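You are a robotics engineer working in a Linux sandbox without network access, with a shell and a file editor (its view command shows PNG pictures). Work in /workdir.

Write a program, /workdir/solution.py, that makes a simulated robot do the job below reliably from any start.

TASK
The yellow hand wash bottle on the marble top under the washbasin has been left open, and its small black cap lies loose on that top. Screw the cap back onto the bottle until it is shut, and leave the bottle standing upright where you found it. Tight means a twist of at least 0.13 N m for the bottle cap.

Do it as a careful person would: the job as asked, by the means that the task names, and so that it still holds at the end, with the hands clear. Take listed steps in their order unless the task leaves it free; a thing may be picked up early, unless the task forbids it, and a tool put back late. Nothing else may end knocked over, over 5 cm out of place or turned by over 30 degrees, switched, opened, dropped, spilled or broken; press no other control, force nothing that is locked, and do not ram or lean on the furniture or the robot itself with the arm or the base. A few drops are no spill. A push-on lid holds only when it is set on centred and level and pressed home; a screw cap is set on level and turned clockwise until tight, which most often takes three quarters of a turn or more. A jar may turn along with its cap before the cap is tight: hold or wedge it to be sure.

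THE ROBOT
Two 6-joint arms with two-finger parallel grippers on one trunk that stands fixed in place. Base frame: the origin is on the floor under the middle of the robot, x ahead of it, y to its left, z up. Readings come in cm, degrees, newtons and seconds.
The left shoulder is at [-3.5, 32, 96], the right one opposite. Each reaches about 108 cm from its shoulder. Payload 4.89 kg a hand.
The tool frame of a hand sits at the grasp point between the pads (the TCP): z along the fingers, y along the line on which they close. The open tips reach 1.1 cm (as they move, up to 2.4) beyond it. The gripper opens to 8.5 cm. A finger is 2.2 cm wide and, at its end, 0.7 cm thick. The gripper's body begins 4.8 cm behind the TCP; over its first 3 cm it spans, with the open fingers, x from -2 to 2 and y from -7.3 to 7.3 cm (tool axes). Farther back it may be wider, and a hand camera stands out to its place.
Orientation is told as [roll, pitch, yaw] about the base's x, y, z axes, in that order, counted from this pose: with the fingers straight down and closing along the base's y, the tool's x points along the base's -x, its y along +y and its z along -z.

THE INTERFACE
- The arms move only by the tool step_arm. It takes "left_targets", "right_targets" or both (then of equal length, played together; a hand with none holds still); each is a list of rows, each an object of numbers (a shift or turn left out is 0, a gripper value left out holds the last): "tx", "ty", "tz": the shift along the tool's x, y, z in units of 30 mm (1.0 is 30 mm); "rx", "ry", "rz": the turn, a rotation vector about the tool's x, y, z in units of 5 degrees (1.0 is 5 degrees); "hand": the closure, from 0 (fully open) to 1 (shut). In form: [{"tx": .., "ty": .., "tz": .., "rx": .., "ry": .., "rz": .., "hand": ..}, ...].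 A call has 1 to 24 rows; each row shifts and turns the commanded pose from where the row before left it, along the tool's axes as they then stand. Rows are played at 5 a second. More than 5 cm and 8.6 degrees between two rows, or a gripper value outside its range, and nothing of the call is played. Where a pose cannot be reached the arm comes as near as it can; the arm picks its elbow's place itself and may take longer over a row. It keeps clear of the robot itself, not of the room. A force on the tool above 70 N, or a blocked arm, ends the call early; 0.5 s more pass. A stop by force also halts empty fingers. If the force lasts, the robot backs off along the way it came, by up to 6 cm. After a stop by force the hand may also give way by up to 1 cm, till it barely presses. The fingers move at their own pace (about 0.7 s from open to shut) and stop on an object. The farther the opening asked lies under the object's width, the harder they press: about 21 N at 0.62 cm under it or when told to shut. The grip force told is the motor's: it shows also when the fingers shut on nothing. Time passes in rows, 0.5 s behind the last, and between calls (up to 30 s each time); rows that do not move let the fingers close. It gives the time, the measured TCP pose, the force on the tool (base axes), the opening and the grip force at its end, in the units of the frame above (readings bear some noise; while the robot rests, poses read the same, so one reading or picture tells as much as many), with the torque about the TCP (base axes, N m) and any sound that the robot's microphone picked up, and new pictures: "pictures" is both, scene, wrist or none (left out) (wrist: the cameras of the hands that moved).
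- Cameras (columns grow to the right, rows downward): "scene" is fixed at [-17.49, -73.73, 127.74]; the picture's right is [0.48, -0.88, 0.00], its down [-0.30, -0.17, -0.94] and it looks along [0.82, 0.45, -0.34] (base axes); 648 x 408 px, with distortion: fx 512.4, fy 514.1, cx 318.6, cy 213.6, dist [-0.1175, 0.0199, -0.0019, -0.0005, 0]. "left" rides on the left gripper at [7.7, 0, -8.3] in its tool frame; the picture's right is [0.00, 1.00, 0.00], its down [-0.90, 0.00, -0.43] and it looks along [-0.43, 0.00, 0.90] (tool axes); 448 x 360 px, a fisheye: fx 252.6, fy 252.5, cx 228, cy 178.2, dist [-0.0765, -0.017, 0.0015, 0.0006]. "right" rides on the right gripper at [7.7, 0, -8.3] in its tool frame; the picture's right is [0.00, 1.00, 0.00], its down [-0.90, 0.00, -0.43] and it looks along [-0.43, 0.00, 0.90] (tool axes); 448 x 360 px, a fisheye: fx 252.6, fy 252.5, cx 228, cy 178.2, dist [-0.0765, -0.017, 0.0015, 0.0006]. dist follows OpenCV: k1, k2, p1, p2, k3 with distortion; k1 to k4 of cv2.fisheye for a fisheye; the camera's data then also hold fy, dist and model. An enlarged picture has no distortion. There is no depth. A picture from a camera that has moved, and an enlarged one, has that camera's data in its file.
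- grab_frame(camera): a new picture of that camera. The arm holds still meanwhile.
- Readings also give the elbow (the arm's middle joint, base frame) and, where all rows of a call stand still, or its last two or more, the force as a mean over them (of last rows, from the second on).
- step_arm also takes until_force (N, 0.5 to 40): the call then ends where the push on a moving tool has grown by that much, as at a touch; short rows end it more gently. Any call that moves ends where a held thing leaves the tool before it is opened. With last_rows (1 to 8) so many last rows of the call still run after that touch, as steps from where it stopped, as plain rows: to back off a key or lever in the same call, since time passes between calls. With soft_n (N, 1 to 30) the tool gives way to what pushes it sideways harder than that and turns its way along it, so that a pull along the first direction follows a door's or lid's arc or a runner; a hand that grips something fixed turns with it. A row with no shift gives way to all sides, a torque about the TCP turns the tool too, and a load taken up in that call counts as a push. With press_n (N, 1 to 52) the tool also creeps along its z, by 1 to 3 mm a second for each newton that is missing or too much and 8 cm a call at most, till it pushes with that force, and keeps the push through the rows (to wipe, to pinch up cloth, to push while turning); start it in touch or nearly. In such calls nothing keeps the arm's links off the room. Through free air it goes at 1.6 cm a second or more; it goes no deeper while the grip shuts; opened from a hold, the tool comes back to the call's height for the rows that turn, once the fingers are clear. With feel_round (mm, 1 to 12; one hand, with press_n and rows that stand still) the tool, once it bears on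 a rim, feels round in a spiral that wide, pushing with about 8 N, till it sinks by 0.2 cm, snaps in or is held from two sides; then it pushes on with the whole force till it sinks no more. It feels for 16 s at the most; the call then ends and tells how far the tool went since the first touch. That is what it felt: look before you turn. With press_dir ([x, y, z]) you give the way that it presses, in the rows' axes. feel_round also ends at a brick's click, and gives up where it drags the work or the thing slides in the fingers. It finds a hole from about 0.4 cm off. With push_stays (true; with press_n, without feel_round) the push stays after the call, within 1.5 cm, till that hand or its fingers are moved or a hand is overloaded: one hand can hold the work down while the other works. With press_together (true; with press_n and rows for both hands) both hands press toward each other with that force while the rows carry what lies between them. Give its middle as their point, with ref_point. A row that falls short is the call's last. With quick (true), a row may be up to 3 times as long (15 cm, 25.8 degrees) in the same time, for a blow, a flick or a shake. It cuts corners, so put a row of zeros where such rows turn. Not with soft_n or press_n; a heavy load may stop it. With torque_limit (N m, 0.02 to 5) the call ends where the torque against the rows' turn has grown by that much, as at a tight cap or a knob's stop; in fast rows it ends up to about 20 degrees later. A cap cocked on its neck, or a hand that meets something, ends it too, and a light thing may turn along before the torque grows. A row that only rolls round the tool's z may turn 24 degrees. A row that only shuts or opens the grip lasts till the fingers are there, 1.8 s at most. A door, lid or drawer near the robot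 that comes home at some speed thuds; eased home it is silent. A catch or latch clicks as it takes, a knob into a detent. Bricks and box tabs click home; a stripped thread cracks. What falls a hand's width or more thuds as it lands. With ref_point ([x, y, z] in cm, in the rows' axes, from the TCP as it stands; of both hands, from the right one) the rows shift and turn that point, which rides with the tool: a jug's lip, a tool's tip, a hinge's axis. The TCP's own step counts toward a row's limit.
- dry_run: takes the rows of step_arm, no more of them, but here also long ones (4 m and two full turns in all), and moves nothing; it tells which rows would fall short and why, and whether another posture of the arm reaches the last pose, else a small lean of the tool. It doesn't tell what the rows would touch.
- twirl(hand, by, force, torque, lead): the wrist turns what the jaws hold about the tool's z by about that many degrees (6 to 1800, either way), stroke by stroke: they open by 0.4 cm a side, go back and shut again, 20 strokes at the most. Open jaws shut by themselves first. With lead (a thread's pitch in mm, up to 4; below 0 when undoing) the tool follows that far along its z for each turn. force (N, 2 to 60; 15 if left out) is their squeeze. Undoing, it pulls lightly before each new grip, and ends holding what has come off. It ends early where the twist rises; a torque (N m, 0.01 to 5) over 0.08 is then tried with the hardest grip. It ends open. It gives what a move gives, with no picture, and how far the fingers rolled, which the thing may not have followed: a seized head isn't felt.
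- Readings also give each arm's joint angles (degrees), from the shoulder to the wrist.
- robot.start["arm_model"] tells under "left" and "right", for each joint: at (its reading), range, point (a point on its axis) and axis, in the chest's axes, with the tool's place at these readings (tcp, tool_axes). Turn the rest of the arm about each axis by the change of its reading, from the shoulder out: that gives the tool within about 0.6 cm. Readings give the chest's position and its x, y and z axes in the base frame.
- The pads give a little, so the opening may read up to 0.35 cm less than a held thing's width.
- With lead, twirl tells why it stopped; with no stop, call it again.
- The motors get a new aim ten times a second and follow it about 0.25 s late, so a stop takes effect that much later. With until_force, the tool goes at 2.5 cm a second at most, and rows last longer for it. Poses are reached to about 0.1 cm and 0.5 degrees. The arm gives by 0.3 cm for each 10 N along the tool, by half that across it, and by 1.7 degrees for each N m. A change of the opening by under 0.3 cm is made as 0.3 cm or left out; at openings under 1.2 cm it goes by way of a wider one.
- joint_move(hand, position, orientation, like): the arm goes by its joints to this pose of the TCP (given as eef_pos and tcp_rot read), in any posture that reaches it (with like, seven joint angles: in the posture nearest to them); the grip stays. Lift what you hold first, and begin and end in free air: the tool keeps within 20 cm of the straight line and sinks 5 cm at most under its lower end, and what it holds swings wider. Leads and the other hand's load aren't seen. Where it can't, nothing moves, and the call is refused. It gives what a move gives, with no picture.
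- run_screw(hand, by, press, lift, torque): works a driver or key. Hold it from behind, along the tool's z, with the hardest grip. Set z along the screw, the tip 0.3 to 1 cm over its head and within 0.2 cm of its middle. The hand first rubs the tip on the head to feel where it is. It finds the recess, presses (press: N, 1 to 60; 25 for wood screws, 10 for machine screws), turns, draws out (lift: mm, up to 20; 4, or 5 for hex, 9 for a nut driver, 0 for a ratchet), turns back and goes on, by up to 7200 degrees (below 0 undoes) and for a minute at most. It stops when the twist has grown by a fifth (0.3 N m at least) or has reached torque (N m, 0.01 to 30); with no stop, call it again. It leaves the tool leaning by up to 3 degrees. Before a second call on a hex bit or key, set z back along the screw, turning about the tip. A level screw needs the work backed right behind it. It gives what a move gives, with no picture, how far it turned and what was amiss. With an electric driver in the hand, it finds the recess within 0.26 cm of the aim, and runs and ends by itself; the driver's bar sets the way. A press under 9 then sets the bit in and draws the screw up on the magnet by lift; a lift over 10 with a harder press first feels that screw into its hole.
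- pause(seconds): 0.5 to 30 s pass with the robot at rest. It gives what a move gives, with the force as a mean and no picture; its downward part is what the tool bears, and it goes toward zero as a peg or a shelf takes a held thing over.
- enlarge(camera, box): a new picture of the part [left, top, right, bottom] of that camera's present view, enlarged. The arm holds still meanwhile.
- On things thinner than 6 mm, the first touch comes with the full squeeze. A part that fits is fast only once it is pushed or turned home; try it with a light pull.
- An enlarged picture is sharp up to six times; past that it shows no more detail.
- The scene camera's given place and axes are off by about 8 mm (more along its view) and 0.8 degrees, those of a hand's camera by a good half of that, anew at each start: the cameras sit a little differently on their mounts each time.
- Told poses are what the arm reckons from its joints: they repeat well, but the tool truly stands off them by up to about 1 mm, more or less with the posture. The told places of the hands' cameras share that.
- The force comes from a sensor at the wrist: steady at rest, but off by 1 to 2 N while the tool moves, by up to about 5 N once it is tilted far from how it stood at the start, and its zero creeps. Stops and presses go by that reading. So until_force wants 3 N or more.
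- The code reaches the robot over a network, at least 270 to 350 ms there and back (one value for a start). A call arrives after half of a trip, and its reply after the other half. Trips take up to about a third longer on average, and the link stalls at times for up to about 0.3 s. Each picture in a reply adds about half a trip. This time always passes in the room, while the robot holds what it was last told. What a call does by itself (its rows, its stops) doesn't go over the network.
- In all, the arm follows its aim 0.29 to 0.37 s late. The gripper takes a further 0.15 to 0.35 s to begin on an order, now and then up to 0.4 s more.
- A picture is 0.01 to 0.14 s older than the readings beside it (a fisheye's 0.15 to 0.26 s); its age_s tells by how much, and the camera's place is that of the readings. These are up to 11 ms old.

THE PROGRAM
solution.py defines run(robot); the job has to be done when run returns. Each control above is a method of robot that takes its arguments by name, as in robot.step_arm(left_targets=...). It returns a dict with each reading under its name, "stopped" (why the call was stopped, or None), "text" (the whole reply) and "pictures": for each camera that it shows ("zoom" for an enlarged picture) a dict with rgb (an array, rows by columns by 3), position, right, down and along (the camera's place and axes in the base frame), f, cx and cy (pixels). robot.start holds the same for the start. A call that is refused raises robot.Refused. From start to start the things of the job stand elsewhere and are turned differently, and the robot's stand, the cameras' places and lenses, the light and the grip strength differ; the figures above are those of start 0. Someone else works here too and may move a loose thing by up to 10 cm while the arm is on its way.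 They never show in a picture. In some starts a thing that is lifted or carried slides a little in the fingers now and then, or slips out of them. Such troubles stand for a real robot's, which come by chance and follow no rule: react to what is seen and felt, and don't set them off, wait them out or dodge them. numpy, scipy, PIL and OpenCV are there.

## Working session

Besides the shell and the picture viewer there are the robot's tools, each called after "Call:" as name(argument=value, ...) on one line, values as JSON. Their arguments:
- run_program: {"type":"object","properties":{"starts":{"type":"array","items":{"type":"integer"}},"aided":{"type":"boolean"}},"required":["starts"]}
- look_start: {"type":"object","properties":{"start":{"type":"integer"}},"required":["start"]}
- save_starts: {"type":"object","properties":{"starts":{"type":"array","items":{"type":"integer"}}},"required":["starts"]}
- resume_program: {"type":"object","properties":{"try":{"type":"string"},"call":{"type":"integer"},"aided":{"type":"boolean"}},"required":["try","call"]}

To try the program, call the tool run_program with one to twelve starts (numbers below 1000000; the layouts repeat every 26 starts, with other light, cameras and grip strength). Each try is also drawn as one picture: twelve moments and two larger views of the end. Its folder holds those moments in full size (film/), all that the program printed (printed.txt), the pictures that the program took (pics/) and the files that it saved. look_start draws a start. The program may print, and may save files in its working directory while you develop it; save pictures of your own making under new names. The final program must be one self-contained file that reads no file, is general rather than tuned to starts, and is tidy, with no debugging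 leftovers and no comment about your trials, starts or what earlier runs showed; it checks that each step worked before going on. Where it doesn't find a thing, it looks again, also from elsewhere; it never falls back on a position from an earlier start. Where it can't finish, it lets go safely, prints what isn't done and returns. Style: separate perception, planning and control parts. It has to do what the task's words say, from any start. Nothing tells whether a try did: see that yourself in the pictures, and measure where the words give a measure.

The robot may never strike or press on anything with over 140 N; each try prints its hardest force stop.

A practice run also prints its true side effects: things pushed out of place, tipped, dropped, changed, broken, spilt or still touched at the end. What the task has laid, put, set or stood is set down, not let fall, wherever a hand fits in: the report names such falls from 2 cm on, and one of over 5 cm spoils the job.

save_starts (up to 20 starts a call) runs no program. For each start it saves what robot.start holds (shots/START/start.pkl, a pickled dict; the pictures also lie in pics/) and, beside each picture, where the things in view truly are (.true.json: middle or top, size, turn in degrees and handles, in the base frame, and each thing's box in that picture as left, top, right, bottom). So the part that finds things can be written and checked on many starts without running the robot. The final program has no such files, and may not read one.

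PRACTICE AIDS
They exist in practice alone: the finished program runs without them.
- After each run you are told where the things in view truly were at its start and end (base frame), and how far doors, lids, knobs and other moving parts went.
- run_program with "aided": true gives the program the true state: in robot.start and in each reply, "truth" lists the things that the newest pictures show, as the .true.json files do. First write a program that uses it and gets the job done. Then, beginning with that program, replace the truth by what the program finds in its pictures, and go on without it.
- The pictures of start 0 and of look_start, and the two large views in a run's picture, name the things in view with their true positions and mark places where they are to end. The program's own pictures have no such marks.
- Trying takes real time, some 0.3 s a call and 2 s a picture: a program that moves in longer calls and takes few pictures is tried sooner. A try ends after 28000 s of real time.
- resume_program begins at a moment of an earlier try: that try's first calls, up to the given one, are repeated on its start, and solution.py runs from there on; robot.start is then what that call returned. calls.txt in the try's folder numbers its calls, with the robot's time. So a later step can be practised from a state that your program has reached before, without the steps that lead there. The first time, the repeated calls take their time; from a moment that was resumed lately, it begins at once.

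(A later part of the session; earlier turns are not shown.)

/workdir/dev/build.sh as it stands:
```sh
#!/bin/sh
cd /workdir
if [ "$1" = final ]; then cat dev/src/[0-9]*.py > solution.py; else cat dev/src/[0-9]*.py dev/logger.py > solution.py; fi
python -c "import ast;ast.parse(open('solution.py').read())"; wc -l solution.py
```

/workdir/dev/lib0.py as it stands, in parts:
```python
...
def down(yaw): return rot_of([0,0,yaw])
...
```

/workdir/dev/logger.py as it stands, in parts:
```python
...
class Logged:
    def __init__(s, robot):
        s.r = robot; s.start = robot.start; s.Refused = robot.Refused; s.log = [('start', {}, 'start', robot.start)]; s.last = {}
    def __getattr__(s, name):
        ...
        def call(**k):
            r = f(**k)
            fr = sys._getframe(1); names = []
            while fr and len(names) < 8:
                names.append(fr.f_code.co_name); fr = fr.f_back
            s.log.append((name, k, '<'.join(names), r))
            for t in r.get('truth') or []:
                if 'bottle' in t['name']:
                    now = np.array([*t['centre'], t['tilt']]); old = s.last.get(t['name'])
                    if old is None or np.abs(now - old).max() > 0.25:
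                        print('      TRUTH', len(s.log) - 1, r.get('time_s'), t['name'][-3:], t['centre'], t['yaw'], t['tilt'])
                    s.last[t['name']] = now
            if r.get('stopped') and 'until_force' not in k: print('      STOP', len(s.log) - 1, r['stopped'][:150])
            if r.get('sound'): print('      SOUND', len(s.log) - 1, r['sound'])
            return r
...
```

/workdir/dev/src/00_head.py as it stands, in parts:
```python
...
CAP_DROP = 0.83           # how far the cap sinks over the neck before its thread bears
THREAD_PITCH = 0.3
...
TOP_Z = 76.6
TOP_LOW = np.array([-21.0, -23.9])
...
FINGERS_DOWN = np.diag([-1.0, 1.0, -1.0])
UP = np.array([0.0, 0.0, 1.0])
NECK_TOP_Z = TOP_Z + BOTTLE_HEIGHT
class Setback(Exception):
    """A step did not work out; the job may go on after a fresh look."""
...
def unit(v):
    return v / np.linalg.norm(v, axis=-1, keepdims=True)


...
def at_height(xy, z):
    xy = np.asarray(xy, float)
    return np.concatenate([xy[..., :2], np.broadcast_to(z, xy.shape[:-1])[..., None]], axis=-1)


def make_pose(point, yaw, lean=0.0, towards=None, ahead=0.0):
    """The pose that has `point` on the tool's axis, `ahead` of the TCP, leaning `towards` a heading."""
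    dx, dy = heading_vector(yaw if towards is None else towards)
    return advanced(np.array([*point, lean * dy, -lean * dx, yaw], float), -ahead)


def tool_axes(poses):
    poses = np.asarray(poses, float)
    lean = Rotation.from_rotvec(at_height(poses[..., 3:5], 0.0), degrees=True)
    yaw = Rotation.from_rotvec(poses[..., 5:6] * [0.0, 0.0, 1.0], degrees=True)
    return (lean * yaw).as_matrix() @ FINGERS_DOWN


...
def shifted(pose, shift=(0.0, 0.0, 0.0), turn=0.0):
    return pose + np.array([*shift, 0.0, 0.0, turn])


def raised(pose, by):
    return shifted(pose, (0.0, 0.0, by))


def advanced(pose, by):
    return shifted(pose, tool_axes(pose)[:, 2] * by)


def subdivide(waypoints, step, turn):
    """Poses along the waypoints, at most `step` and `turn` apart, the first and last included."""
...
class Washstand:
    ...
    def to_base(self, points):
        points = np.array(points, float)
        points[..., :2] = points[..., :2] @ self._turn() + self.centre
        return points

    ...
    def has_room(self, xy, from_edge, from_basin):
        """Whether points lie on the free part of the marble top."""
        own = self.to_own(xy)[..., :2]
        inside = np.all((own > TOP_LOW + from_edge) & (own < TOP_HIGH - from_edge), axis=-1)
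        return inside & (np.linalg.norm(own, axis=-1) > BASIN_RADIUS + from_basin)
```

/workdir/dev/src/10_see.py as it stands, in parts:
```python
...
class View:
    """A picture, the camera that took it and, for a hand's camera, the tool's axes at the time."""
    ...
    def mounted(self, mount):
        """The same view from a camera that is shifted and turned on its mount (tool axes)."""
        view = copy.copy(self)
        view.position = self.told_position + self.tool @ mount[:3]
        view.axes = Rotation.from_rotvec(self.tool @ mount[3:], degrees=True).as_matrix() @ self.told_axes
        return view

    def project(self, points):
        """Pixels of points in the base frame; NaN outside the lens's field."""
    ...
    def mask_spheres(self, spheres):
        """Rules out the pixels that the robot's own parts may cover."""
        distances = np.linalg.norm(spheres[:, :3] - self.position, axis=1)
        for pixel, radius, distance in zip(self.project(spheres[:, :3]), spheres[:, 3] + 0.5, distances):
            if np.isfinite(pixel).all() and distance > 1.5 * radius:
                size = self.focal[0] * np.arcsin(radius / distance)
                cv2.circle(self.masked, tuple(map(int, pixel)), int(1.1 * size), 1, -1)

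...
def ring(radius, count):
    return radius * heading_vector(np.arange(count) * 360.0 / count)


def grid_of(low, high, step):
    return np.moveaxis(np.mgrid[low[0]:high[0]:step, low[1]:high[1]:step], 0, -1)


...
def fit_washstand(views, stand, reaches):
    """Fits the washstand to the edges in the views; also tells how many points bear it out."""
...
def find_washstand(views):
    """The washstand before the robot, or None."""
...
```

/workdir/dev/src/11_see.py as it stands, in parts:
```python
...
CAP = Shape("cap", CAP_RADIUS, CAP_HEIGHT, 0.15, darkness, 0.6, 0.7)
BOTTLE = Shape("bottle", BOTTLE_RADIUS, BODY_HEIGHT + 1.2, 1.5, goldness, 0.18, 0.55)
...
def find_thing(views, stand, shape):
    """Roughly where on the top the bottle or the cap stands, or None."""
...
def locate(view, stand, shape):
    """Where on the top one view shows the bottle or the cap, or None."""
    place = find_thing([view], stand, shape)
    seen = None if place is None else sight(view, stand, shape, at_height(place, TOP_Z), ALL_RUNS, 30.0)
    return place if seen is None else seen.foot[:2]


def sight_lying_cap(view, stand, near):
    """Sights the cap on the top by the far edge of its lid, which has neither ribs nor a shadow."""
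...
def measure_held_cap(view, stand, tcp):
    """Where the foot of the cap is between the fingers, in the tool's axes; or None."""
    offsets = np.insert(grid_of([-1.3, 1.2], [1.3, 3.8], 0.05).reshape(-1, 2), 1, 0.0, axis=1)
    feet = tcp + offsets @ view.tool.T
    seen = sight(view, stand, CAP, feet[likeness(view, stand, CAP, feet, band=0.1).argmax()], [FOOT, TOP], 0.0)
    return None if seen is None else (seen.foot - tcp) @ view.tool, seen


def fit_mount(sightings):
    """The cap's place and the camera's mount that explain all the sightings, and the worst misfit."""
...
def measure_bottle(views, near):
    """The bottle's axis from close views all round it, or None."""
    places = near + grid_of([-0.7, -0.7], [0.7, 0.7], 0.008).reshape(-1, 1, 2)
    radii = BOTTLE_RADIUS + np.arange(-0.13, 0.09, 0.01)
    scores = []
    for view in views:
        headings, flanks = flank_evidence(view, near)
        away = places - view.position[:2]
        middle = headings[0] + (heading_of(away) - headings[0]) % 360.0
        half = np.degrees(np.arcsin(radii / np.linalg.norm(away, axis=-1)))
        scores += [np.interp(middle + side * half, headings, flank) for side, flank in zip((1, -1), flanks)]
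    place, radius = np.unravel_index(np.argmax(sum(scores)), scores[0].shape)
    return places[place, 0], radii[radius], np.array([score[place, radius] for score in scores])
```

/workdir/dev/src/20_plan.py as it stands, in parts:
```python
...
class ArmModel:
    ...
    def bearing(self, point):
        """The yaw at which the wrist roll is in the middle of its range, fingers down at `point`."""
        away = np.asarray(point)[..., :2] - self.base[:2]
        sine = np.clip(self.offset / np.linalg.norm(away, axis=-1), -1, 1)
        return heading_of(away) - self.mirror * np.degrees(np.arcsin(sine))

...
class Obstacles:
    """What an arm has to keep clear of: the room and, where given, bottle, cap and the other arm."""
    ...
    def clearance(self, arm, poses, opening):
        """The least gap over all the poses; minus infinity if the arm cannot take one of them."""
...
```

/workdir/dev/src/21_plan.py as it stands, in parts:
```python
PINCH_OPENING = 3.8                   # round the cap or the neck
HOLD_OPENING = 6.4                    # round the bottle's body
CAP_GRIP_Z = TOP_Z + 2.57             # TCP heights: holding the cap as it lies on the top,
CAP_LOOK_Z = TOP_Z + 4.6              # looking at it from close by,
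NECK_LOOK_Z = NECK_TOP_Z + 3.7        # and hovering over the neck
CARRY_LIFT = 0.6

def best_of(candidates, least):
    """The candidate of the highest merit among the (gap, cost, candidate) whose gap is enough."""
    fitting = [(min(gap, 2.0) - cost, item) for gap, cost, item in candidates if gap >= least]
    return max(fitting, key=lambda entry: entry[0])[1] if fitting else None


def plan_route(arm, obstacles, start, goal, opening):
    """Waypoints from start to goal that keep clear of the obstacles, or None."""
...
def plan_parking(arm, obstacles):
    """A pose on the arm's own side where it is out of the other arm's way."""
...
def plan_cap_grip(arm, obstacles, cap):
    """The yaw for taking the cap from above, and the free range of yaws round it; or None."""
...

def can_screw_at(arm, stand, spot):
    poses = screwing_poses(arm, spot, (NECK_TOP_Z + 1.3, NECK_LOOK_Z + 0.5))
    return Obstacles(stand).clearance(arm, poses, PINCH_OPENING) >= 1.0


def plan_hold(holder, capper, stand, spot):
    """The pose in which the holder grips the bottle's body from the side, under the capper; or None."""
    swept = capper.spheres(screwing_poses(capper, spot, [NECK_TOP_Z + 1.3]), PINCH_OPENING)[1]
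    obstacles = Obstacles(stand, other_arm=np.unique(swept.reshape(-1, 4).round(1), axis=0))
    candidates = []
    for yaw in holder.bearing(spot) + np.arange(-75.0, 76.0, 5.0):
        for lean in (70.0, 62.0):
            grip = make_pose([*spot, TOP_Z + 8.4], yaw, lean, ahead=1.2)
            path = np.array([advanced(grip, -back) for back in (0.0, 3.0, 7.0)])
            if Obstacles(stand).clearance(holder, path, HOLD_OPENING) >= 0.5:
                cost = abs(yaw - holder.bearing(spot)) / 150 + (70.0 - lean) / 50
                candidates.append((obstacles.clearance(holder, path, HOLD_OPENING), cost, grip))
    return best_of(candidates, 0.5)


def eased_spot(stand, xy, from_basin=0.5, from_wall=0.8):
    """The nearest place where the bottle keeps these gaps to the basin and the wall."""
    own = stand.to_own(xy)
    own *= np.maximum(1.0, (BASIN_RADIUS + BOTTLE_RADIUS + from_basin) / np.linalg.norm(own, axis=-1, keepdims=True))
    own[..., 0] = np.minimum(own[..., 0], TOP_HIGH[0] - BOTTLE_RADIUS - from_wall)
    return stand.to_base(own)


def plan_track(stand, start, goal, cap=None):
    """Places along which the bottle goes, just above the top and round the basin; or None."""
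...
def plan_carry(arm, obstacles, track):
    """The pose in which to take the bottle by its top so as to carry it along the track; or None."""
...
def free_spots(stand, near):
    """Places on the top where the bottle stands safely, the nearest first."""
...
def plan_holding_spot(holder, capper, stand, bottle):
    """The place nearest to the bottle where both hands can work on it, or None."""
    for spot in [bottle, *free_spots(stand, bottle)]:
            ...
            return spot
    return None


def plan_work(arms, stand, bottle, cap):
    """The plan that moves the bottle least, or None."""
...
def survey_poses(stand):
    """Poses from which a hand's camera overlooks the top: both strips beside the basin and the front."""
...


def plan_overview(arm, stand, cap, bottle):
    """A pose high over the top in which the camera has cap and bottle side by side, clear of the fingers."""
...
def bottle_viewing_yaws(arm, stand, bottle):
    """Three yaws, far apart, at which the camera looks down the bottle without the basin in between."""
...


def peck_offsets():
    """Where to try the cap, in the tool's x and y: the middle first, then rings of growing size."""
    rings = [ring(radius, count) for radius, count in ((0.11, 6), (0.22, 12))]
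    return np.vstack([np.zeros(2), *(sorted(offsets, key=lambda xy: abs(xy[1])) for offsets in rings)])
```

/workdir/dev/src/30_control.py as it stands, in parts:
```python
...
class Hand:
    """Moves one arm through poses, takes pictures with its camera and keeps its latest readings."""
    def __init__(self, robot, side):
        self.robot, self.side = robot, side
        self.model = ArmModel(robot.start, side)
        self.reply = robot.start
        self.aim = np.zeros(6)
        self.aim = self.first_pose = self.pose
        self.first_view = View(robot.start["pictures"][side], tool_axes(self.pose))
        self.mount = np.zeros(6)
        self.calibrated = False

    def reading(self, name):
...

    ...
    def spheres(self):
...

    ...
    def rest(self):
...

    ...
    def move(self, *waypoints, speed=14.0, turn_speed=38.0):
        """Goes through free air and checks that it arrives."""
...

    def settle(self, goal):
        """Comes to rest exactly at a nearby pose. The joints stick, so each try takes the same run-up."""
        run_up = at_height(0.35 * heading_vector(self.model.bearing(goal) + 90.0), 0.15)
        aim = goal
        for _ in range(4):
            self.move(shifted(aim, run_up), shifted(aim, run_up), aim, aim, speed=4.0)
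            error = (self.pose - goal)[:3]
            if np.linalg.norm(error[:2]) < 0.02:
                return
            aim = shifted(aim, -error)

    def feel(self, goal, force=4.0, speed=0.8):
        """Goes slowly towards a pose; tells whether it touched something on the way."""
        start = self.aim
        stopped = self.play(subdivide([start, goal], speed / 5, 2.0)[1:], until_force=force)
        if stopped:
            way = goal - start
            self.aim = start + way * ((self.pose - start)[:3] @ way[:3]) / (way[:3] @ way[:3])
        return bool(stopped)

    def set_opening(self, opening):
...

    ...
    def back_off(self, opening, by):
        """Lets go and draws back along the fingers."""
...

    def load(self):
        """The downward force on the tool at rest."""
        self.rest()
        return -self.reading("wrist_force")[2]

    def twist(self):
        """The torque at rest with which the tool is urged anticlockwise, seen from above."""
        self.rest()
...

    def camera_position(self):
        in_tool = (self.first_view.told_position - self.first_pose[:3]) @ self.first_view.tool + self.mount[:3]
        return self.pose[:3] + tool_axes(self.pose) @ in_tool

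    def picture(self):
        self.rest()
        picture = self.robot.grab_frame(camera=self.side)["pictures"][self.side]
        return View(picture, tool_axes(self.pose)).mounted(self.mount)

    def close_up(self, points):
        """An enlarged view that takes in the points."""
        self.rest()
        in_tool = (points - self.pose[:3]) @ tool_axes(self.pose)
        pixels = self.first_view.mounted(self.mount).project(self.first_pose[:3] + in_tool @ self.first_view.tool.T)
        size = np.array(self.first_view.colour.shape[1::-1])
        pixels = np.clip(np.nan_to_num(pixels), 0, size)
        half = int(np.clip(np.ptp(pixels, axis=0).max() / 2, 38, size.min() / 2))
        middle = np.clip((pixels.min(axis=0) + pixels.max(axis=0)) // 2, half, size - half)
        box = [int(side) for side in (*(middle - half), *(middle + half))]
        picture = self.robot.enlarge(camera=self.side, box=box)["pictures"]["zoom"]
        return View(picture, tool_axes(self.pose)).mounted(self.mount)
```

View /workdir/dev/a.png

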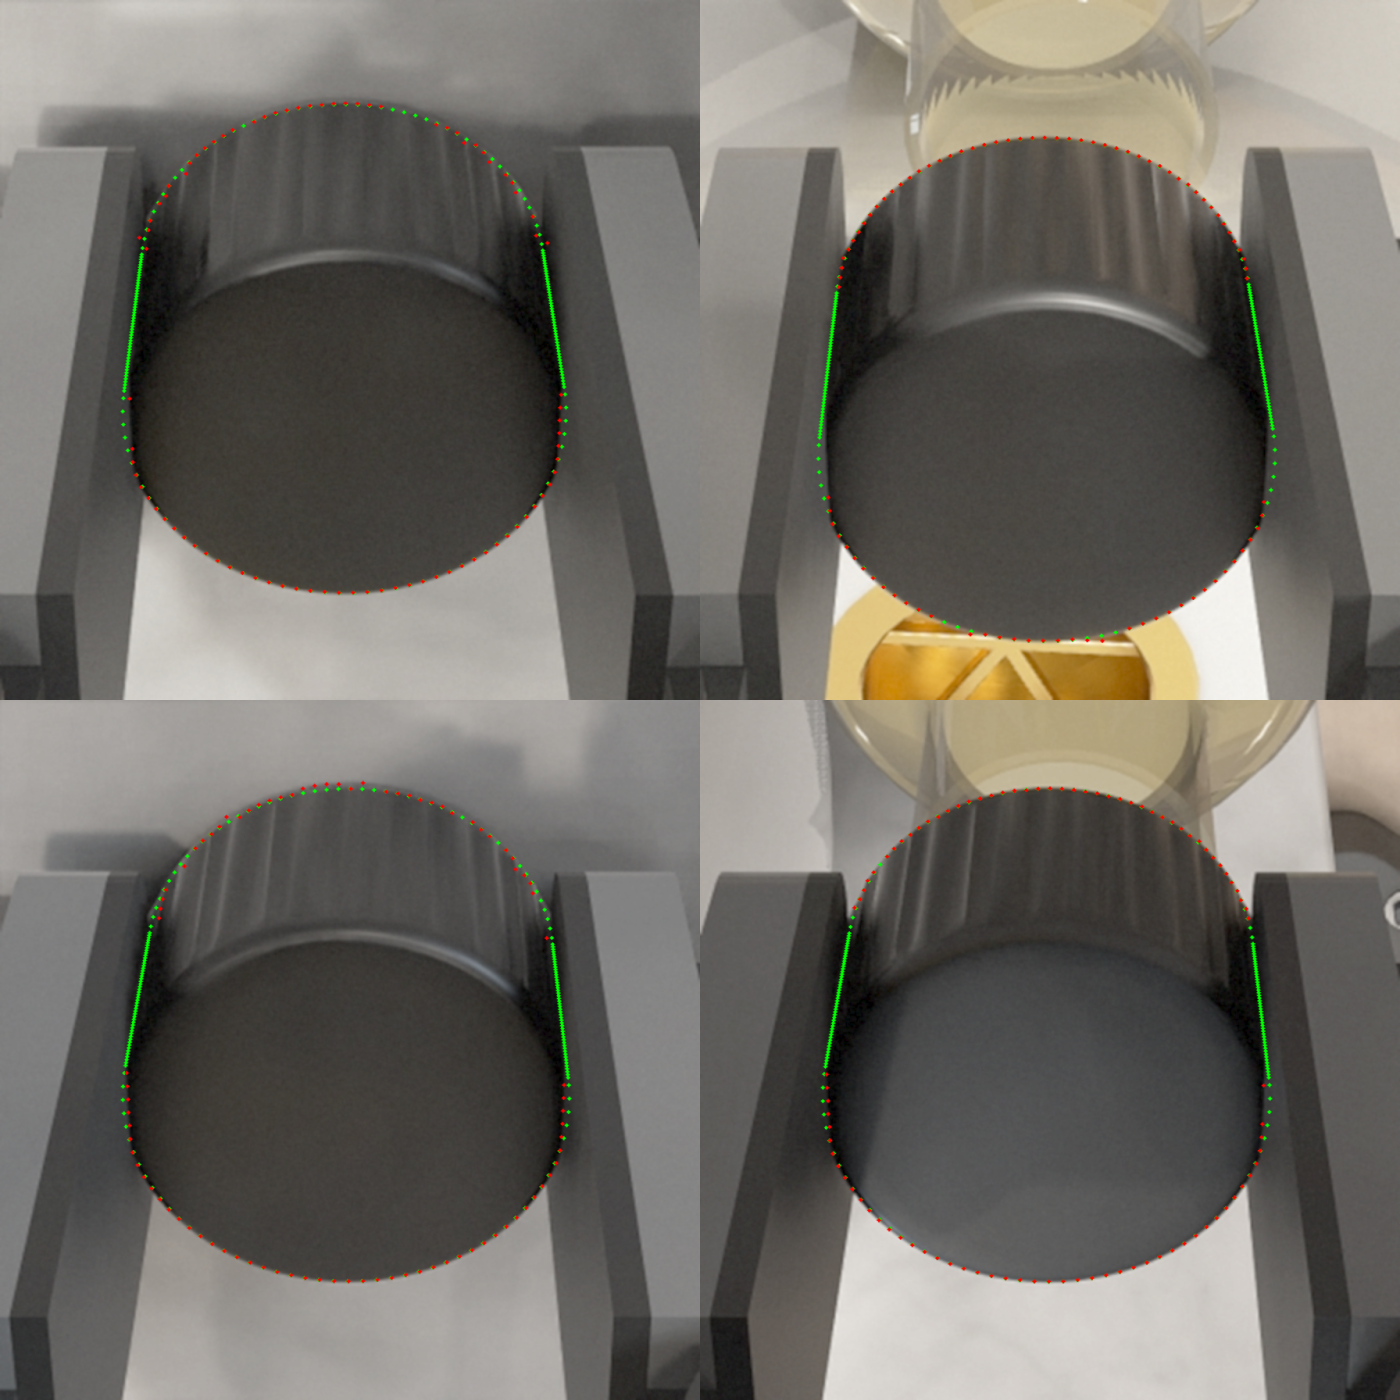

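```bash
cd /workdir; python - <<'EOF'
p='/workdir/dev/src/11_see.py';s=open(p).read()
s=s.replace("(seen.foot - tcp) @ view.tool, seen\n","(seen.foot - tcp) @ view.tool\n")
s=s.replace('''    place, radius = np.unravel_index(np.argmax(sum(scores)), scores[0].shape)
    return places[place, 0], radii[radius], np.array([score[place, radius] for score in scores])
''','''    score = np.mean(scores, axis=0).max(axis=1)
    print("flanks", score.max())
    return places[score.argmax(), 0] if score.max() > 0.6 else None
''')
open(p,'w').write(s)
p='/workdir/dev/src/21_plan.py';s=open(p).read()
a=s.index("def peck_offsets")
s=s[:a]+'''def next_try(misses):
    """Where to try the cap next, from the measured neck, given where it has not dropped on."""
    step, play = 0.01, 0.07
    grid = grid_of([-0.35, -0.35], [0.355, 0.355], step)
    belief = (1.0 + np.sum(grid ** 2, axis=-1) / 0.08 ** 2) ** -2.0
    for miss in misses:
        belief[np.linalg.norm(grid - miss, axis=-1) < play] *= 0.15
    chance = ndimage.gaussian_filter(belief, 0.5 * play / step)
    return grid[np.unravel_index(chance.argmax(), chance.shape)]


def plan_cap_spot(arm, stand, bottle, near):
    """A roomy place for the cap on the top, as near as may be to `near`; or None."""
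    for spot in [near, *free_spots(stand, near)]:
        if stand.has_room(spot, 3.0, 4.5) and np.linalg.norm(spot - bottle) > 7.5:
            grip = plan_cap_grip(arm, Obstacles(stand, bottle), spot)
            if grip is not None:
                return make_pose([*spot, CAP_GRIP_Z], grip[0])
    return None


'''
open(p,'w').write(s)
p='/workdir/dev/src/30_control.py';s=open(p).read()
a=s.index("    def settle(");b=s.index("    def feel(")
s=s[:a]+'''    def settle(self, goal):
        """Comes to rest within 0.3 mm of a nearby pose, if the sticking joints let it."""
        aim = goal
        self.move(aim, aim, speed=4.0)
        for _ in range(8):
            error = at_height((self.pose - goal)[:2], 0.0)
            if np.linalg.norm(error) < 0.03:
                return
            aim = shifted(aim, -0.4 * error)
            self.move(shifted(aim, -0.12 * unit(error)), aim, aim)

'''+s[b:]
a=s.index("    def camera_position");
s=s[:a]+'''    def picture(self):
        self.rest()
        picture = self.robot.grab_frame(camera=self.side)["pictures"][self.side]
        return View(picture, tool_axes(self.pose)).mounted(self.mount)

    def close_up(self, shape, foot, margin):
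        """An enlarged view that takes in a thing with its foot there, and a margin round it."""
        self.rest()
        corners = [at_height(foot[:2] + ring(shape.radius + margin, 12), foot[2] + z) for z in (0.0, shape.height)]
        in_tool = (np.vstack(corners) - self.pose[:3]) @ tool_axes(self.pose)
        pixels = self.first_view.mounted(self.mount).project(self.first_pose[:3] + in_tool @ self.first_view.tool.T)
        size = np.array(self.first_view.colour.shape[1::-1])
        pixels = np.clip(np.nan_to_num(pixels), 0, size)
        half = int(np.clip(np.ptp(pixels, axis=0).max() / 2, 38, size.min() / 2))
        middle = np.clip((pixels.min(axis=0) + pixels.max(axis=0)) // 2, half, size - half)
        box = [int(side) for side in (*(middle - half), *(middle + half))]
        picture = self.robot.enlarge(camera=self.side, box=box)["pictures"]["zoom"]
        return View(picture, tool_axes(self.pose)).mounted(self.mount)


'''
s=s.replace("        self.calibrated = False\n","        self.cap_sightings = []\n")
open(p,'w').write(s)
p='/workdir/dev/src/21_plan.py';s=open(p).read()
s=s.replace("CAP_GRIP_Z = TOP_Z + 2.57             # TCP heights: holding the cap as it lies on the top,","CAP_BELOW_TCP = 2.6                   # its foot, when it is held as it should be\nCAP_GRIP_Z = TOP_Z + CAP_BELOW_TCP    # TCP heights: holding the cap as it lies on the top,")
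s=s.replace("CARRY_LIFT = 0.6","CARRY_LIFT = 0.8")
open(p,'w').write(s)
EOF
cat > dev/src/40_job.py <<'EOF'
# ======================================================================================
# The job
# ======================================================================================

ATTEMPTS = 8
TIGHT_TORQUE = 0.17                   # accepted as tight, with room for the sensor's error
AIMED_TORQUE = 0.21
CAP_WIDTHS = (2.2, 2.7)
NECK_OR_CAP_WIDTHS = (1.6, 2.8)
BODY_WIDTHS = (4.3, 5.1)


class Job:
    """The steps of the job, and what is known about the washstand, the bottle and the cap."""

    def __init__(self, robot):
        self.robot = robot
        self.hands = {side: Hand(robot, side) for side in ("left", "right")}
        self.arms = {side: hand.model for side, hand in self.hands.items()}
        self.capper = self.holder = None
        self.stand = self.bottle = self.cap = self.home = None
        self.cap_is_on = self.cap_is_tight = self.bottle_is_home = False
        self.turned = 0.0

    def do(self):
        """Works through the steps; after a setback it looks again and goes on from where things stand."""
        views = [self.masked(View(picture)) for picture in self.robot.start["pictures"].values()]
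        for _ in range(ATTEMPTS):
            try:
                self.survey(views or self.fresh_views())
                if not self.cap_is_on:
                    self.put_cap_on()
                if not self.cap_is_tight:
                    self.tighten()
                self.put_bottle_back()
                break
            except (Setback, self.robot.Refused) as setback:
                print(f"Setback: {setback}.")
                views = []

    # ---------------------------------------- looking

    def masked(self, view):
        view.mask_spheres(np.vstack([hand.spheres() for hand in self.hands.values()]))
        return view

    def fresh_views(self):
        scene = View(self.robot.grab_frame(camera="scene")["pictures"]["scene"])
        return [self.masked(view) for view in (scene, *(hand.picture() for hand in self.hands.values()))]

    def survey(self, views):
        """Finds the washstand, the bottle and the loose cap, looking from elsewhere if need be."""
        self.stand = self.stand or find_washstand(views) or self.search_washstand(views)
        self.bottle = find_thing(views, self.stand, BOTTLE)
        self.cap = None if self.cap_is_on else find_thing(views, self.stand, CAP)
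        lookouts = iter(survey_poses(self.stand))
        while self.bottle is None or (self.cap is None and not self.cap_is_on):
            pose = next(lookouts, None)
            if pose is None:
                raise Setback(f"the {'bottle' if self.bottle is None else 'cap'} is not to be seen on the top")
            self.look_from(pose)

    def search_washstand(self, views):
        """Turns the hands on the spot to look round."""
        for turn in (60.0, -120.0, 60.0):
            for hand in self.hands.values():
                hand.move(shifted(hand.aim, turn=turn))
            views = views + self.fresh_views()
            stand = find_washstand(views)
            if stand is not None:
                return stand
        raise Setback("the washstand is not to be seen")

    def look_from(self, pose):
        """Looks at the top from this pose, with the nearer hand that can get there."""
        for hand in sorted(self.hands.values(), key=lambda hand: np.linalg.norm(hand.model.base - pose[:3])):
            if Obstacles(self.stand).clearance(hand.model, pose, hand.opening) > 1.5:
                self.park(self.other(hand))
                self.travel(hand, pose)
                self.glance(hand)
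                return

    def glance(self, hand, *needed):
        """Brings the places of bottle and cap up to date from a hand's camera, which has to show those needed."""
        view = self.masked(hand.picture())
        bottle = locate(view, self.stand, BOTTLE)
        cap = None if self.cap_is_on or hand.opening < CAP_WIDTHS[1] else locate(view, self.stand, CAP)
        for shape, place in ((BOTTLE, bottle), (CAP, cap)):
            if place is None and shape in needed:
                raise Setback(f"the {shape.name} is no longer where it was")
        self.bottle = self.bottle if bottle is None else bottle
        self.cap = self.cap if cap is None else cap
        print("glance", bottle, cap)
        return view

    # ---------------------------------------- getting about

    def other(self, hand):
        return next(other for other in self.hands.values() if other is not hand)

    def travel(self, hand, goal):
        obstacles = Obstacles(self.stand, self.bottle, self.cap, self.other(hand).spheres())
        route = plan_route(hand.model, obstacles, hand.aim, goal, hand.opening)
        if route is None:
            raise Setback(f"there is no free way for the {hand.side} hand")
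        hand.move(*route)

    def park(self, hand):
        pose = plan_parking(hand.model, Obstacles(self.stand))
        if pose is None:
            raise Setback(f"there is no place to park the {hand.side} hand")
        if np.abs(pose - hand.aim).max() > 1.0:
            self.travel(hand, pose)

    # ---------------------------------------- taking the cap

    def put_cap_on(self):
        """Brings the bottle within reach if it is not, takes the cap and sets it on the neck."""
        for _ in range(6):
            plan = plan_work(self.arms, self.stand, self.bottle, self.cap)
            print("plan", plan)
            if plan is None:
                self.look_from(survey_poses(self.stand)[0])
                continue
            self.capper, self.holder = self.hands[plan.capper], self.hands[plan.holder]
            self.park(self.holder)
            if not self.capper.cap_sightings:
                self.calibrate()
            elif plan.capping_spot is not self.bottle:
                self.carry_bottle(plan.capping_spot)
            elif self.pick_cap():
                try:
                    return self.set_cap_on()
                finally:
                    if not self.cap_is_on:
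                        self.lay_cap_down()
        raise Setback("no way was found to bring cap and bottle together")

    def overlook(self):
        """Goes high over cap and bottle and looks at both."""
        hand = self.capper
        hand.set_opening(PINCH_OPENING)
        self.travel(hand, plan_overview(hand.model, self.stand, self.cap, self.bottle))
        return self.glance(hand, CAP)

    def sight_cap(self, height, yaws):
        """Sights the cap from straight above at each of the yaws."""
        hand, sightings = self.capper, []
        for yaw in yaws:
            self.travel(hand, make_pose([*self.cap, height], yaw))
            view = hand.close_up(CAP, at_height(self.cap, TOP_Z), 0.7 if hand.cap_sightings else 1.8)
            sightings.append(sight_lying_cap(view, self.stand, self.cap))
            if sightings[-1] is None:
                raise Setback("the cap is no longer where it was")
        return sightings

    def calibrate(self):
        """Finds how the capper's camera sits on its mount, by looking at the cap from all round."""
        hand = self.capper
        self.overlook()
        sightings = self.sight_cap(NECK_LOOK_Z, hand.model.bearing(self.cap) + np.array([-120.0, 0.0, 120.0]))
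        cap, mount, misfit = fit_mount(sightings)
        print("calibrated", cap, mount, misfit)
        if misfit > 0.04:
            raise Setback("the cap moved while it was looked at")
        self.cap, hand.mount, hand.cap_sightings = cap, mount, sightings
        self.stand = fit_washstand([self.overlook()], self.stand, (10.0, 6.0, 4.0))[0]
        print("stand", self.stand)

    def pick_cap(self):
        """Takes the cap from above; False if things have moved meanwhile."""
        hand = self.capper
        bottle, cap = self.bottle, self.cap
        self.overlook()
        grip = plan_cap_grip(hand.model, Obstacles(self.stand, self.bottle), self.cap)
        if grip is None or max(np.linalg.norm(self.bottle - bottle), np.linalg.norm(self.cap - cap)) > 1.0:
            return False
        best, low, high = grip
        cap, mount, misfit = fit_mount(hand.cap_sightings + self.sight_cap(CAP_LOOK_Z, (low, high, best)))
        print("cap", at_height(cap, TOP_Z), mount, misfit)
        if misfit > 0.04:
            hand.cap_sightings = []
            return False
        self.cap, hand.mount = cap, mount
        hand.move(make_pose([*self.cap, CAP_GRIP_Z + 1.8], best), speed=4.0)
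        try:
            if hand.feel(raised(hand.aim, -1.8), speed=1.5):
                raise Setback("the fingers met something on the way down to the cap")
            hand.grip(*CAP_WIDTHS)
        except Setback:
            hand.back_off(PINCH_OPENING, 3.0)
            raise
        self.cap_taken_from, self.cap = self.cap, None
        return True

    def lay_cap_down(self):
        """Puts the cap back on the top, if the capper still has it."""
        hand = self.capper
        if hand.opening > CAP_WIDTHS[0]:
            pose = plan_cap_spot(hand.model, self.stand, self.bottle, self.cap_taken_from)
            if pose is None:
                raise Setback("there is no place to lay the cap down")
            self.travel(hand, raised(pose, 1.8))
            hand.feel(raised(pose, -1.0))
            self.cap = pose[:2]
        hand.back_off(PINCH_OPENING, 3.0)

    # ---------------------------------------- setting the cap on

    def measure_neck(self):
        """Finds the bottle's axis to a fraction of a mm, looking down its flanks from three sides."""
        hand = self.capper
        for _ in range(3):
            expected = self.bottle
            if not can_screw_at(hand.model, self.stand, expected, least=0.6):
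                raise Setback("the bottle stands where the cap cannot be turned")
            yaws = bottle_viewing_yaws(hand.model, self.stand, expected)
            yaws = yaws if abs(yaws[0] - hand.aim[5]) < abs(yaws[-1] - hand.aim[5]) else yaws[::-1]
            self.travel(hand, make_pose([*expected, NECK_LOOK_Z], yaws[0]))
            self.glance(hand, BOTTLE)
            if np.linalg.norm(self.bottle - expected) < 0.6:
                views = []
                for yaw in yaws:
                    self.travel(hand, make_pose([*self.bottle, NECK_LOOK_Z], yaw))
                    views.append(hand.close_up(BOTTLE, at_height(self.bottle, TOP_Z), 0.6))
                axis = measure_bottle(views, self.bottle)
                print("neck", axis)
                if axis is not None:
                    self.bottle = axis
                    return
        raise Setback("the bottle's neck could not be measured")

    def held_cap(self):
        """From the TCP to the foot of the cap, as the capper's camera now shows it between the fingers."""
        hand = self.capper
        view = hand.close_up(CAP, hand.pose[:3] - CAP_BELOW_TCP * UP, 1.0)
        offset = measure_held_cap(view, self.stand, hand.pose[:3]) if hand.opening > CAP_WIDTHS[0] else None
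        print("held", offset)
        if offset is None or abs(offset[0]) > 0.8 or abs(offset[2] - CAP_BELOW_TCP) > 0.8:
            raise Setback("the cap has slipped in the fingers")
        return view.tool @ offset

    def set_cap_on(self):
        """Lowers the cap onto the neck, trying again a little aside until it drops over it."""
        hand = self.capper
        self.measure_neck()
        self.home = self.bottle if self.home is None else self.home
        yaw, offset, misses = hand.aim[5], self.held_cap(), []
        for _ in range(14):
            hand.settle(make_pose(at_height(self.bottle + next_try(misses), NECK_TOP_Z + 0.5) - offset, yaw))
            if not hand.feel(raised(hand.aim, -0.5 - CAP_DROP - 0.7)):
                raise Setback("the cap did not meet the neck")
            offset = self.held_cap()
            foot = hand.pose[:3] + offset
            print("peck", foot - at_height(self.bottle, NECK_TOP_Z))
            if foot[2] < NECK_TOP_Z - 0.6 * CAP_DROP:
                self.bottle, self.cap_is_on, self.turned = foot[:2], True, 0.0
                return
            misses.append(foot[:2] - self.bottle)
            hand.move(raised(hand.aim, 0.6), speed=3.0)
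        raise Setback("the cap did not drop over the neck")

    # ---------------------------------------- tightening

    def tighten(self):
        """Starts the thread, takes the bottle to where the holder can grip it, and screws the cap tight."""
        capper, holder = self.capper, self.holder
        if capper.opening > CAP_WIDTHS[1]:
            self.return_to_bottle()
        try:
            self.start_thread()
            spot = plan_holding_spot(holder.model, capper.model, self.stand, self.bottle)
            if spot is None:
                raise Setback("there is no place where both hands can work on the bottle")
            if spot is not self.bottle:
                self.haul(plan_track(self.stand, self.bottle, spot))
                self.grip_cap_afresh(capper.aim[5])
            self.screw_home()
        finally:
            capper.back_off(PINCH_OPENING, 3.0)
        self.park(holder)

    def return_to_bottle(self):
        """Brings the capper back over the capped bottle after it has had to let go."""
        capper = self.capper
        self.park(self.holder)
        if not can_screw_at(capper.model, self.stand, self.bottle):
            self.carry_bottle(free_spots(self.stand, self.stand.to_base(TOP_LOW + 10.0))[0])
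        self.measure_neck()

    def grip_cap_afresh(self, yaw):
        """Grips the cap on the bottle from above, centred and at the right height."""
        hand = self.capper
        height = NECK_TOP_Z - CAP_DROP - THREAD_PITCH * self.turned / 360.0 + CAP_BELOW_TCP
        hand.set_opening(PINCH_OPENING)
        hand.move(make_pose([*self.bottle, hand.aim[2]], yaw))
        if hand.feel(make_pose([*self.bottle, height], yaw), speed=2.0):
            raise Setback("the fingers met something on the way down to the cap")
        hand.set_opening(0.0)
        if not CAP_WIDTHS[0] < hand.opening < CAP_WIDTHS[1]:
            self.cap_is_on = False
            raise Setback("the cap is not on the bottle")

    def start_thread(self):
        """Gives the cap its first half turn, pressing down so that the bottle stays still."""
        hand = self.capper
        turn = max(180.0 - self.turned, 0.0)
        self.grip_cap_afresh(hand.model.bearing(self.bottle) + turn / 2)
        if turn > 0:
            end = shifted(hand.aim, -UP * THREAD_PITCH * turn / 360.0, -turn)
            if hand.play(subdivide([hand.aim, end], 1.0, 8.0)[1:], press_n=9.0):
                raise Setback("the cap jammed as it was turned")
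            self.turned += turn
            hand.move(raised(hand.aim, 0.2), speed=1.0)

    def screw_home(self):
        """Holds the bottle with the other hand and turns the cap until it is tight."""
        capper, holder = self.capper, self.holder
        hold = plan_hold(holder.model, capper.model, self.stand, self.bottle, least=0.3)
        if hold is None:
            raise Setback("the bottle cannot be held where it stands")
        holder.set_opening(HOLD_OPENING)
        self.travel(holder, advanced(hold, -7.0))
        try:
            if holder.feel(hold, force=6.0, speed=2.4):
                raise Setback("the holding hand met something on its way in")
            holder.grip(*BODY_WIDTHS)
            print("holder", holder.reading("wrist_force"), holder.opening, holder.reading("finger_force"), capper.reading("finger_force"))
            self.turned += capper.twirl(450.0, AIMED_TORQUE)
            print("turned", self.turned)
            torque = self.final_twist()
            if torque < TIGHT_TORQUE:
                raise Setback(f"the cap takes only {torque:.2f} N m")
            self.cap_is_tight = True
        finally:
            capper.set_opening(PINCH_OPENING)
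            holder.back_off(HOLD_OPENING, 7.0)

    def final_twist(self):
        """Turns the cap on degree by degree and tells the greatest twist that it stood at rest."""
        hand = self.capper
        free, torques = hand.twist(), []
        hand.grip(*CAP_WIDTHS)
        while len(torques) < 15 and max(torques, default=0.0) < AIMED_TORQUE:
            hand.play([shifted(hand.aim, turn=-1.0)])
            torques.append(hand.twist() - free)
        print("torques", np.array(torques))
        return max(torques)

    # ---------------------------------------- moving the bottle

    def carry_bottle(self, goal):
        """Takes the bottle by its top and sets it down at another place."""
        hand = self.capper
        hand.set_opening(PINCH_OPENING)
        for _ in range(4):
            expected = self.bottle
            track = plan_track(self.stand, expected, goal, self.cap)
            grip = None if track is None else plan_carry(hand.model, Obstacles(self.stand, cap=self.cap), track)
            if grip is None:
                raise Setback("the bottle cannot be carried from where it stands")
            self.travel(hand, advanced(grip, -4.0))
            self.glance(hand, BOTTLE)
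            if np.linalg.norm(self.bottle - expected) < 0.3:
                break
        else:
            raise Setback("the bottle does not stay in one place")
        self.home = self.bottle if self.home is None else self.home
        try:
            if hand.feel(grip, speed=2.4):
                raise Setback("the fingers met something on the way to the bottle")
            hand.grip(*NECK_OR_CAP_WIDTHS)
            self.haul(track)
        finally:
            hand.back_off(PINCH_OPENING, 4.0)

    def haul(self, track):
        """Lifts the gripped bottle a little, takes it along the track and sets it down."""
        hand = self.capper
        start = hand.aim
        try:
            hand.move(raised(start, CARRY_LIFT), speed=2.0)
            hand.move(*(shifted(start, at_height(xy - track[0], CARRY_LIFT)) for xy in track), speed=6.0)
        finally:
            self.bottle = track[0] + (hand.pose - start)[:2]
            if hand.opening > NECK_OR_CAP_WIDTHS[0]:
                print("set down", hand.feel(raised(hand.aim, -CARRY_LIFT - 1.0), force=3.0), hand.pose - start)

    def put_bottle_back(self):
        goal = eased_spot(self.stand, self.home)
        if np.linalg.norm(self.bottle - goal) > 1.0:
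            self.carry_bottle(goal)
        self.glance(self.capper)
        print("home", self.home, self.bottle)
        self.bottle_is_home = True
        self.park(self.capper)


def run(robot):
    Job(robot).do()
EOF
python - <<'EOF'
p='/workdir/dev/src/21_plan.py';s=open(p).read()
s=s.replace("def can_screw_at(arm, stand, spot):","def can_screw_at(arm, stand, spot, least=1.0):").replace("poses, PINCH_OPENING) >= 1.0","poses, PINCH_OPENING) >= least")
s=s.replace("def plan_hold(holder, capper, stand, spot):","def plan_hold(holder, capper, stand, spot, least=0.5):").replace("path, HOLD_OPENING) >= 0.5:","path, HOLD_OPENING) >= least:").replace("    return best_of(candidates, 0.5)","    return best_of(candidates, least)")
open(p,'w').write(s)
p='/workdir/dev/src/30_control.py';s=open(p).read()
s=s.replace('''    def load(self):
        """The downward force on the tool at rest."""
        self.rest()
        return -self.reading("wrist_force")[2]
''','''    def twirl(self, by, torque):
        """Screws clockwise, stroke by stroke, up to a torque; tells how far the fingers rolled."""
        self.reply = self.robot.twirl(hand=self.side, by=by, force=60.0, torque=torque, lead=10 * THREAD_PITCH)
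        self.aim[5] = self.model.bearing(self.pose)
        self.aim = self.pose
        return self.reply["fingers rolled"]
''')
open(p,'w').write(s)
p='/workdir/dev/logger.py';s=open(p).read()
s=s.replace('''                    if old is None or np.abs(now - old).max() > 0.25:
''','''                    held = [h for h in ('left', 'right') if 1.5 < r.get(h + '_gripper_width', 9) < 2.8 and r[h + '_finger_force'] > 5]
                    if held:
                        h = held[0]; ax = Rotation.from_euler("xyz", r[h + "_tcp_rot"], degrees=True).as_matrix() @ FINGERS_DOWN
                        rel = np.array([*((now[:3] - r[h + '_eef_pos']) @ ax), t['tilt'] / 10]); o = s.rel.get(t['name'])
                        if np.hypot(*(now[:2] - r[h + '_eef_pos'][:2])) < 3:
                            if o is None or np.abs(rel - o)[[2, 3]].max() > 0.17 or np.abs(rel - o).max() > 0.27:
                                print('      INHAND', len(s.log) - 1, r.get('time_s'), t['name'][-3:], rel.round(2), names[3:5]); s.rel[t['name']] = rel
                            s.last[t['name']] = now
                            continue
                    elif 'left_gripper_width' in r: s.rel = {}
                    if old is None or np.abs(now - old).max() > 0.25:
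''').replace("s.last = {}","s.last = {}; s.rel = {}")
open(p,'w').write(s)
EOF
dev/build.sh
```

```text
1479 solution.py
```

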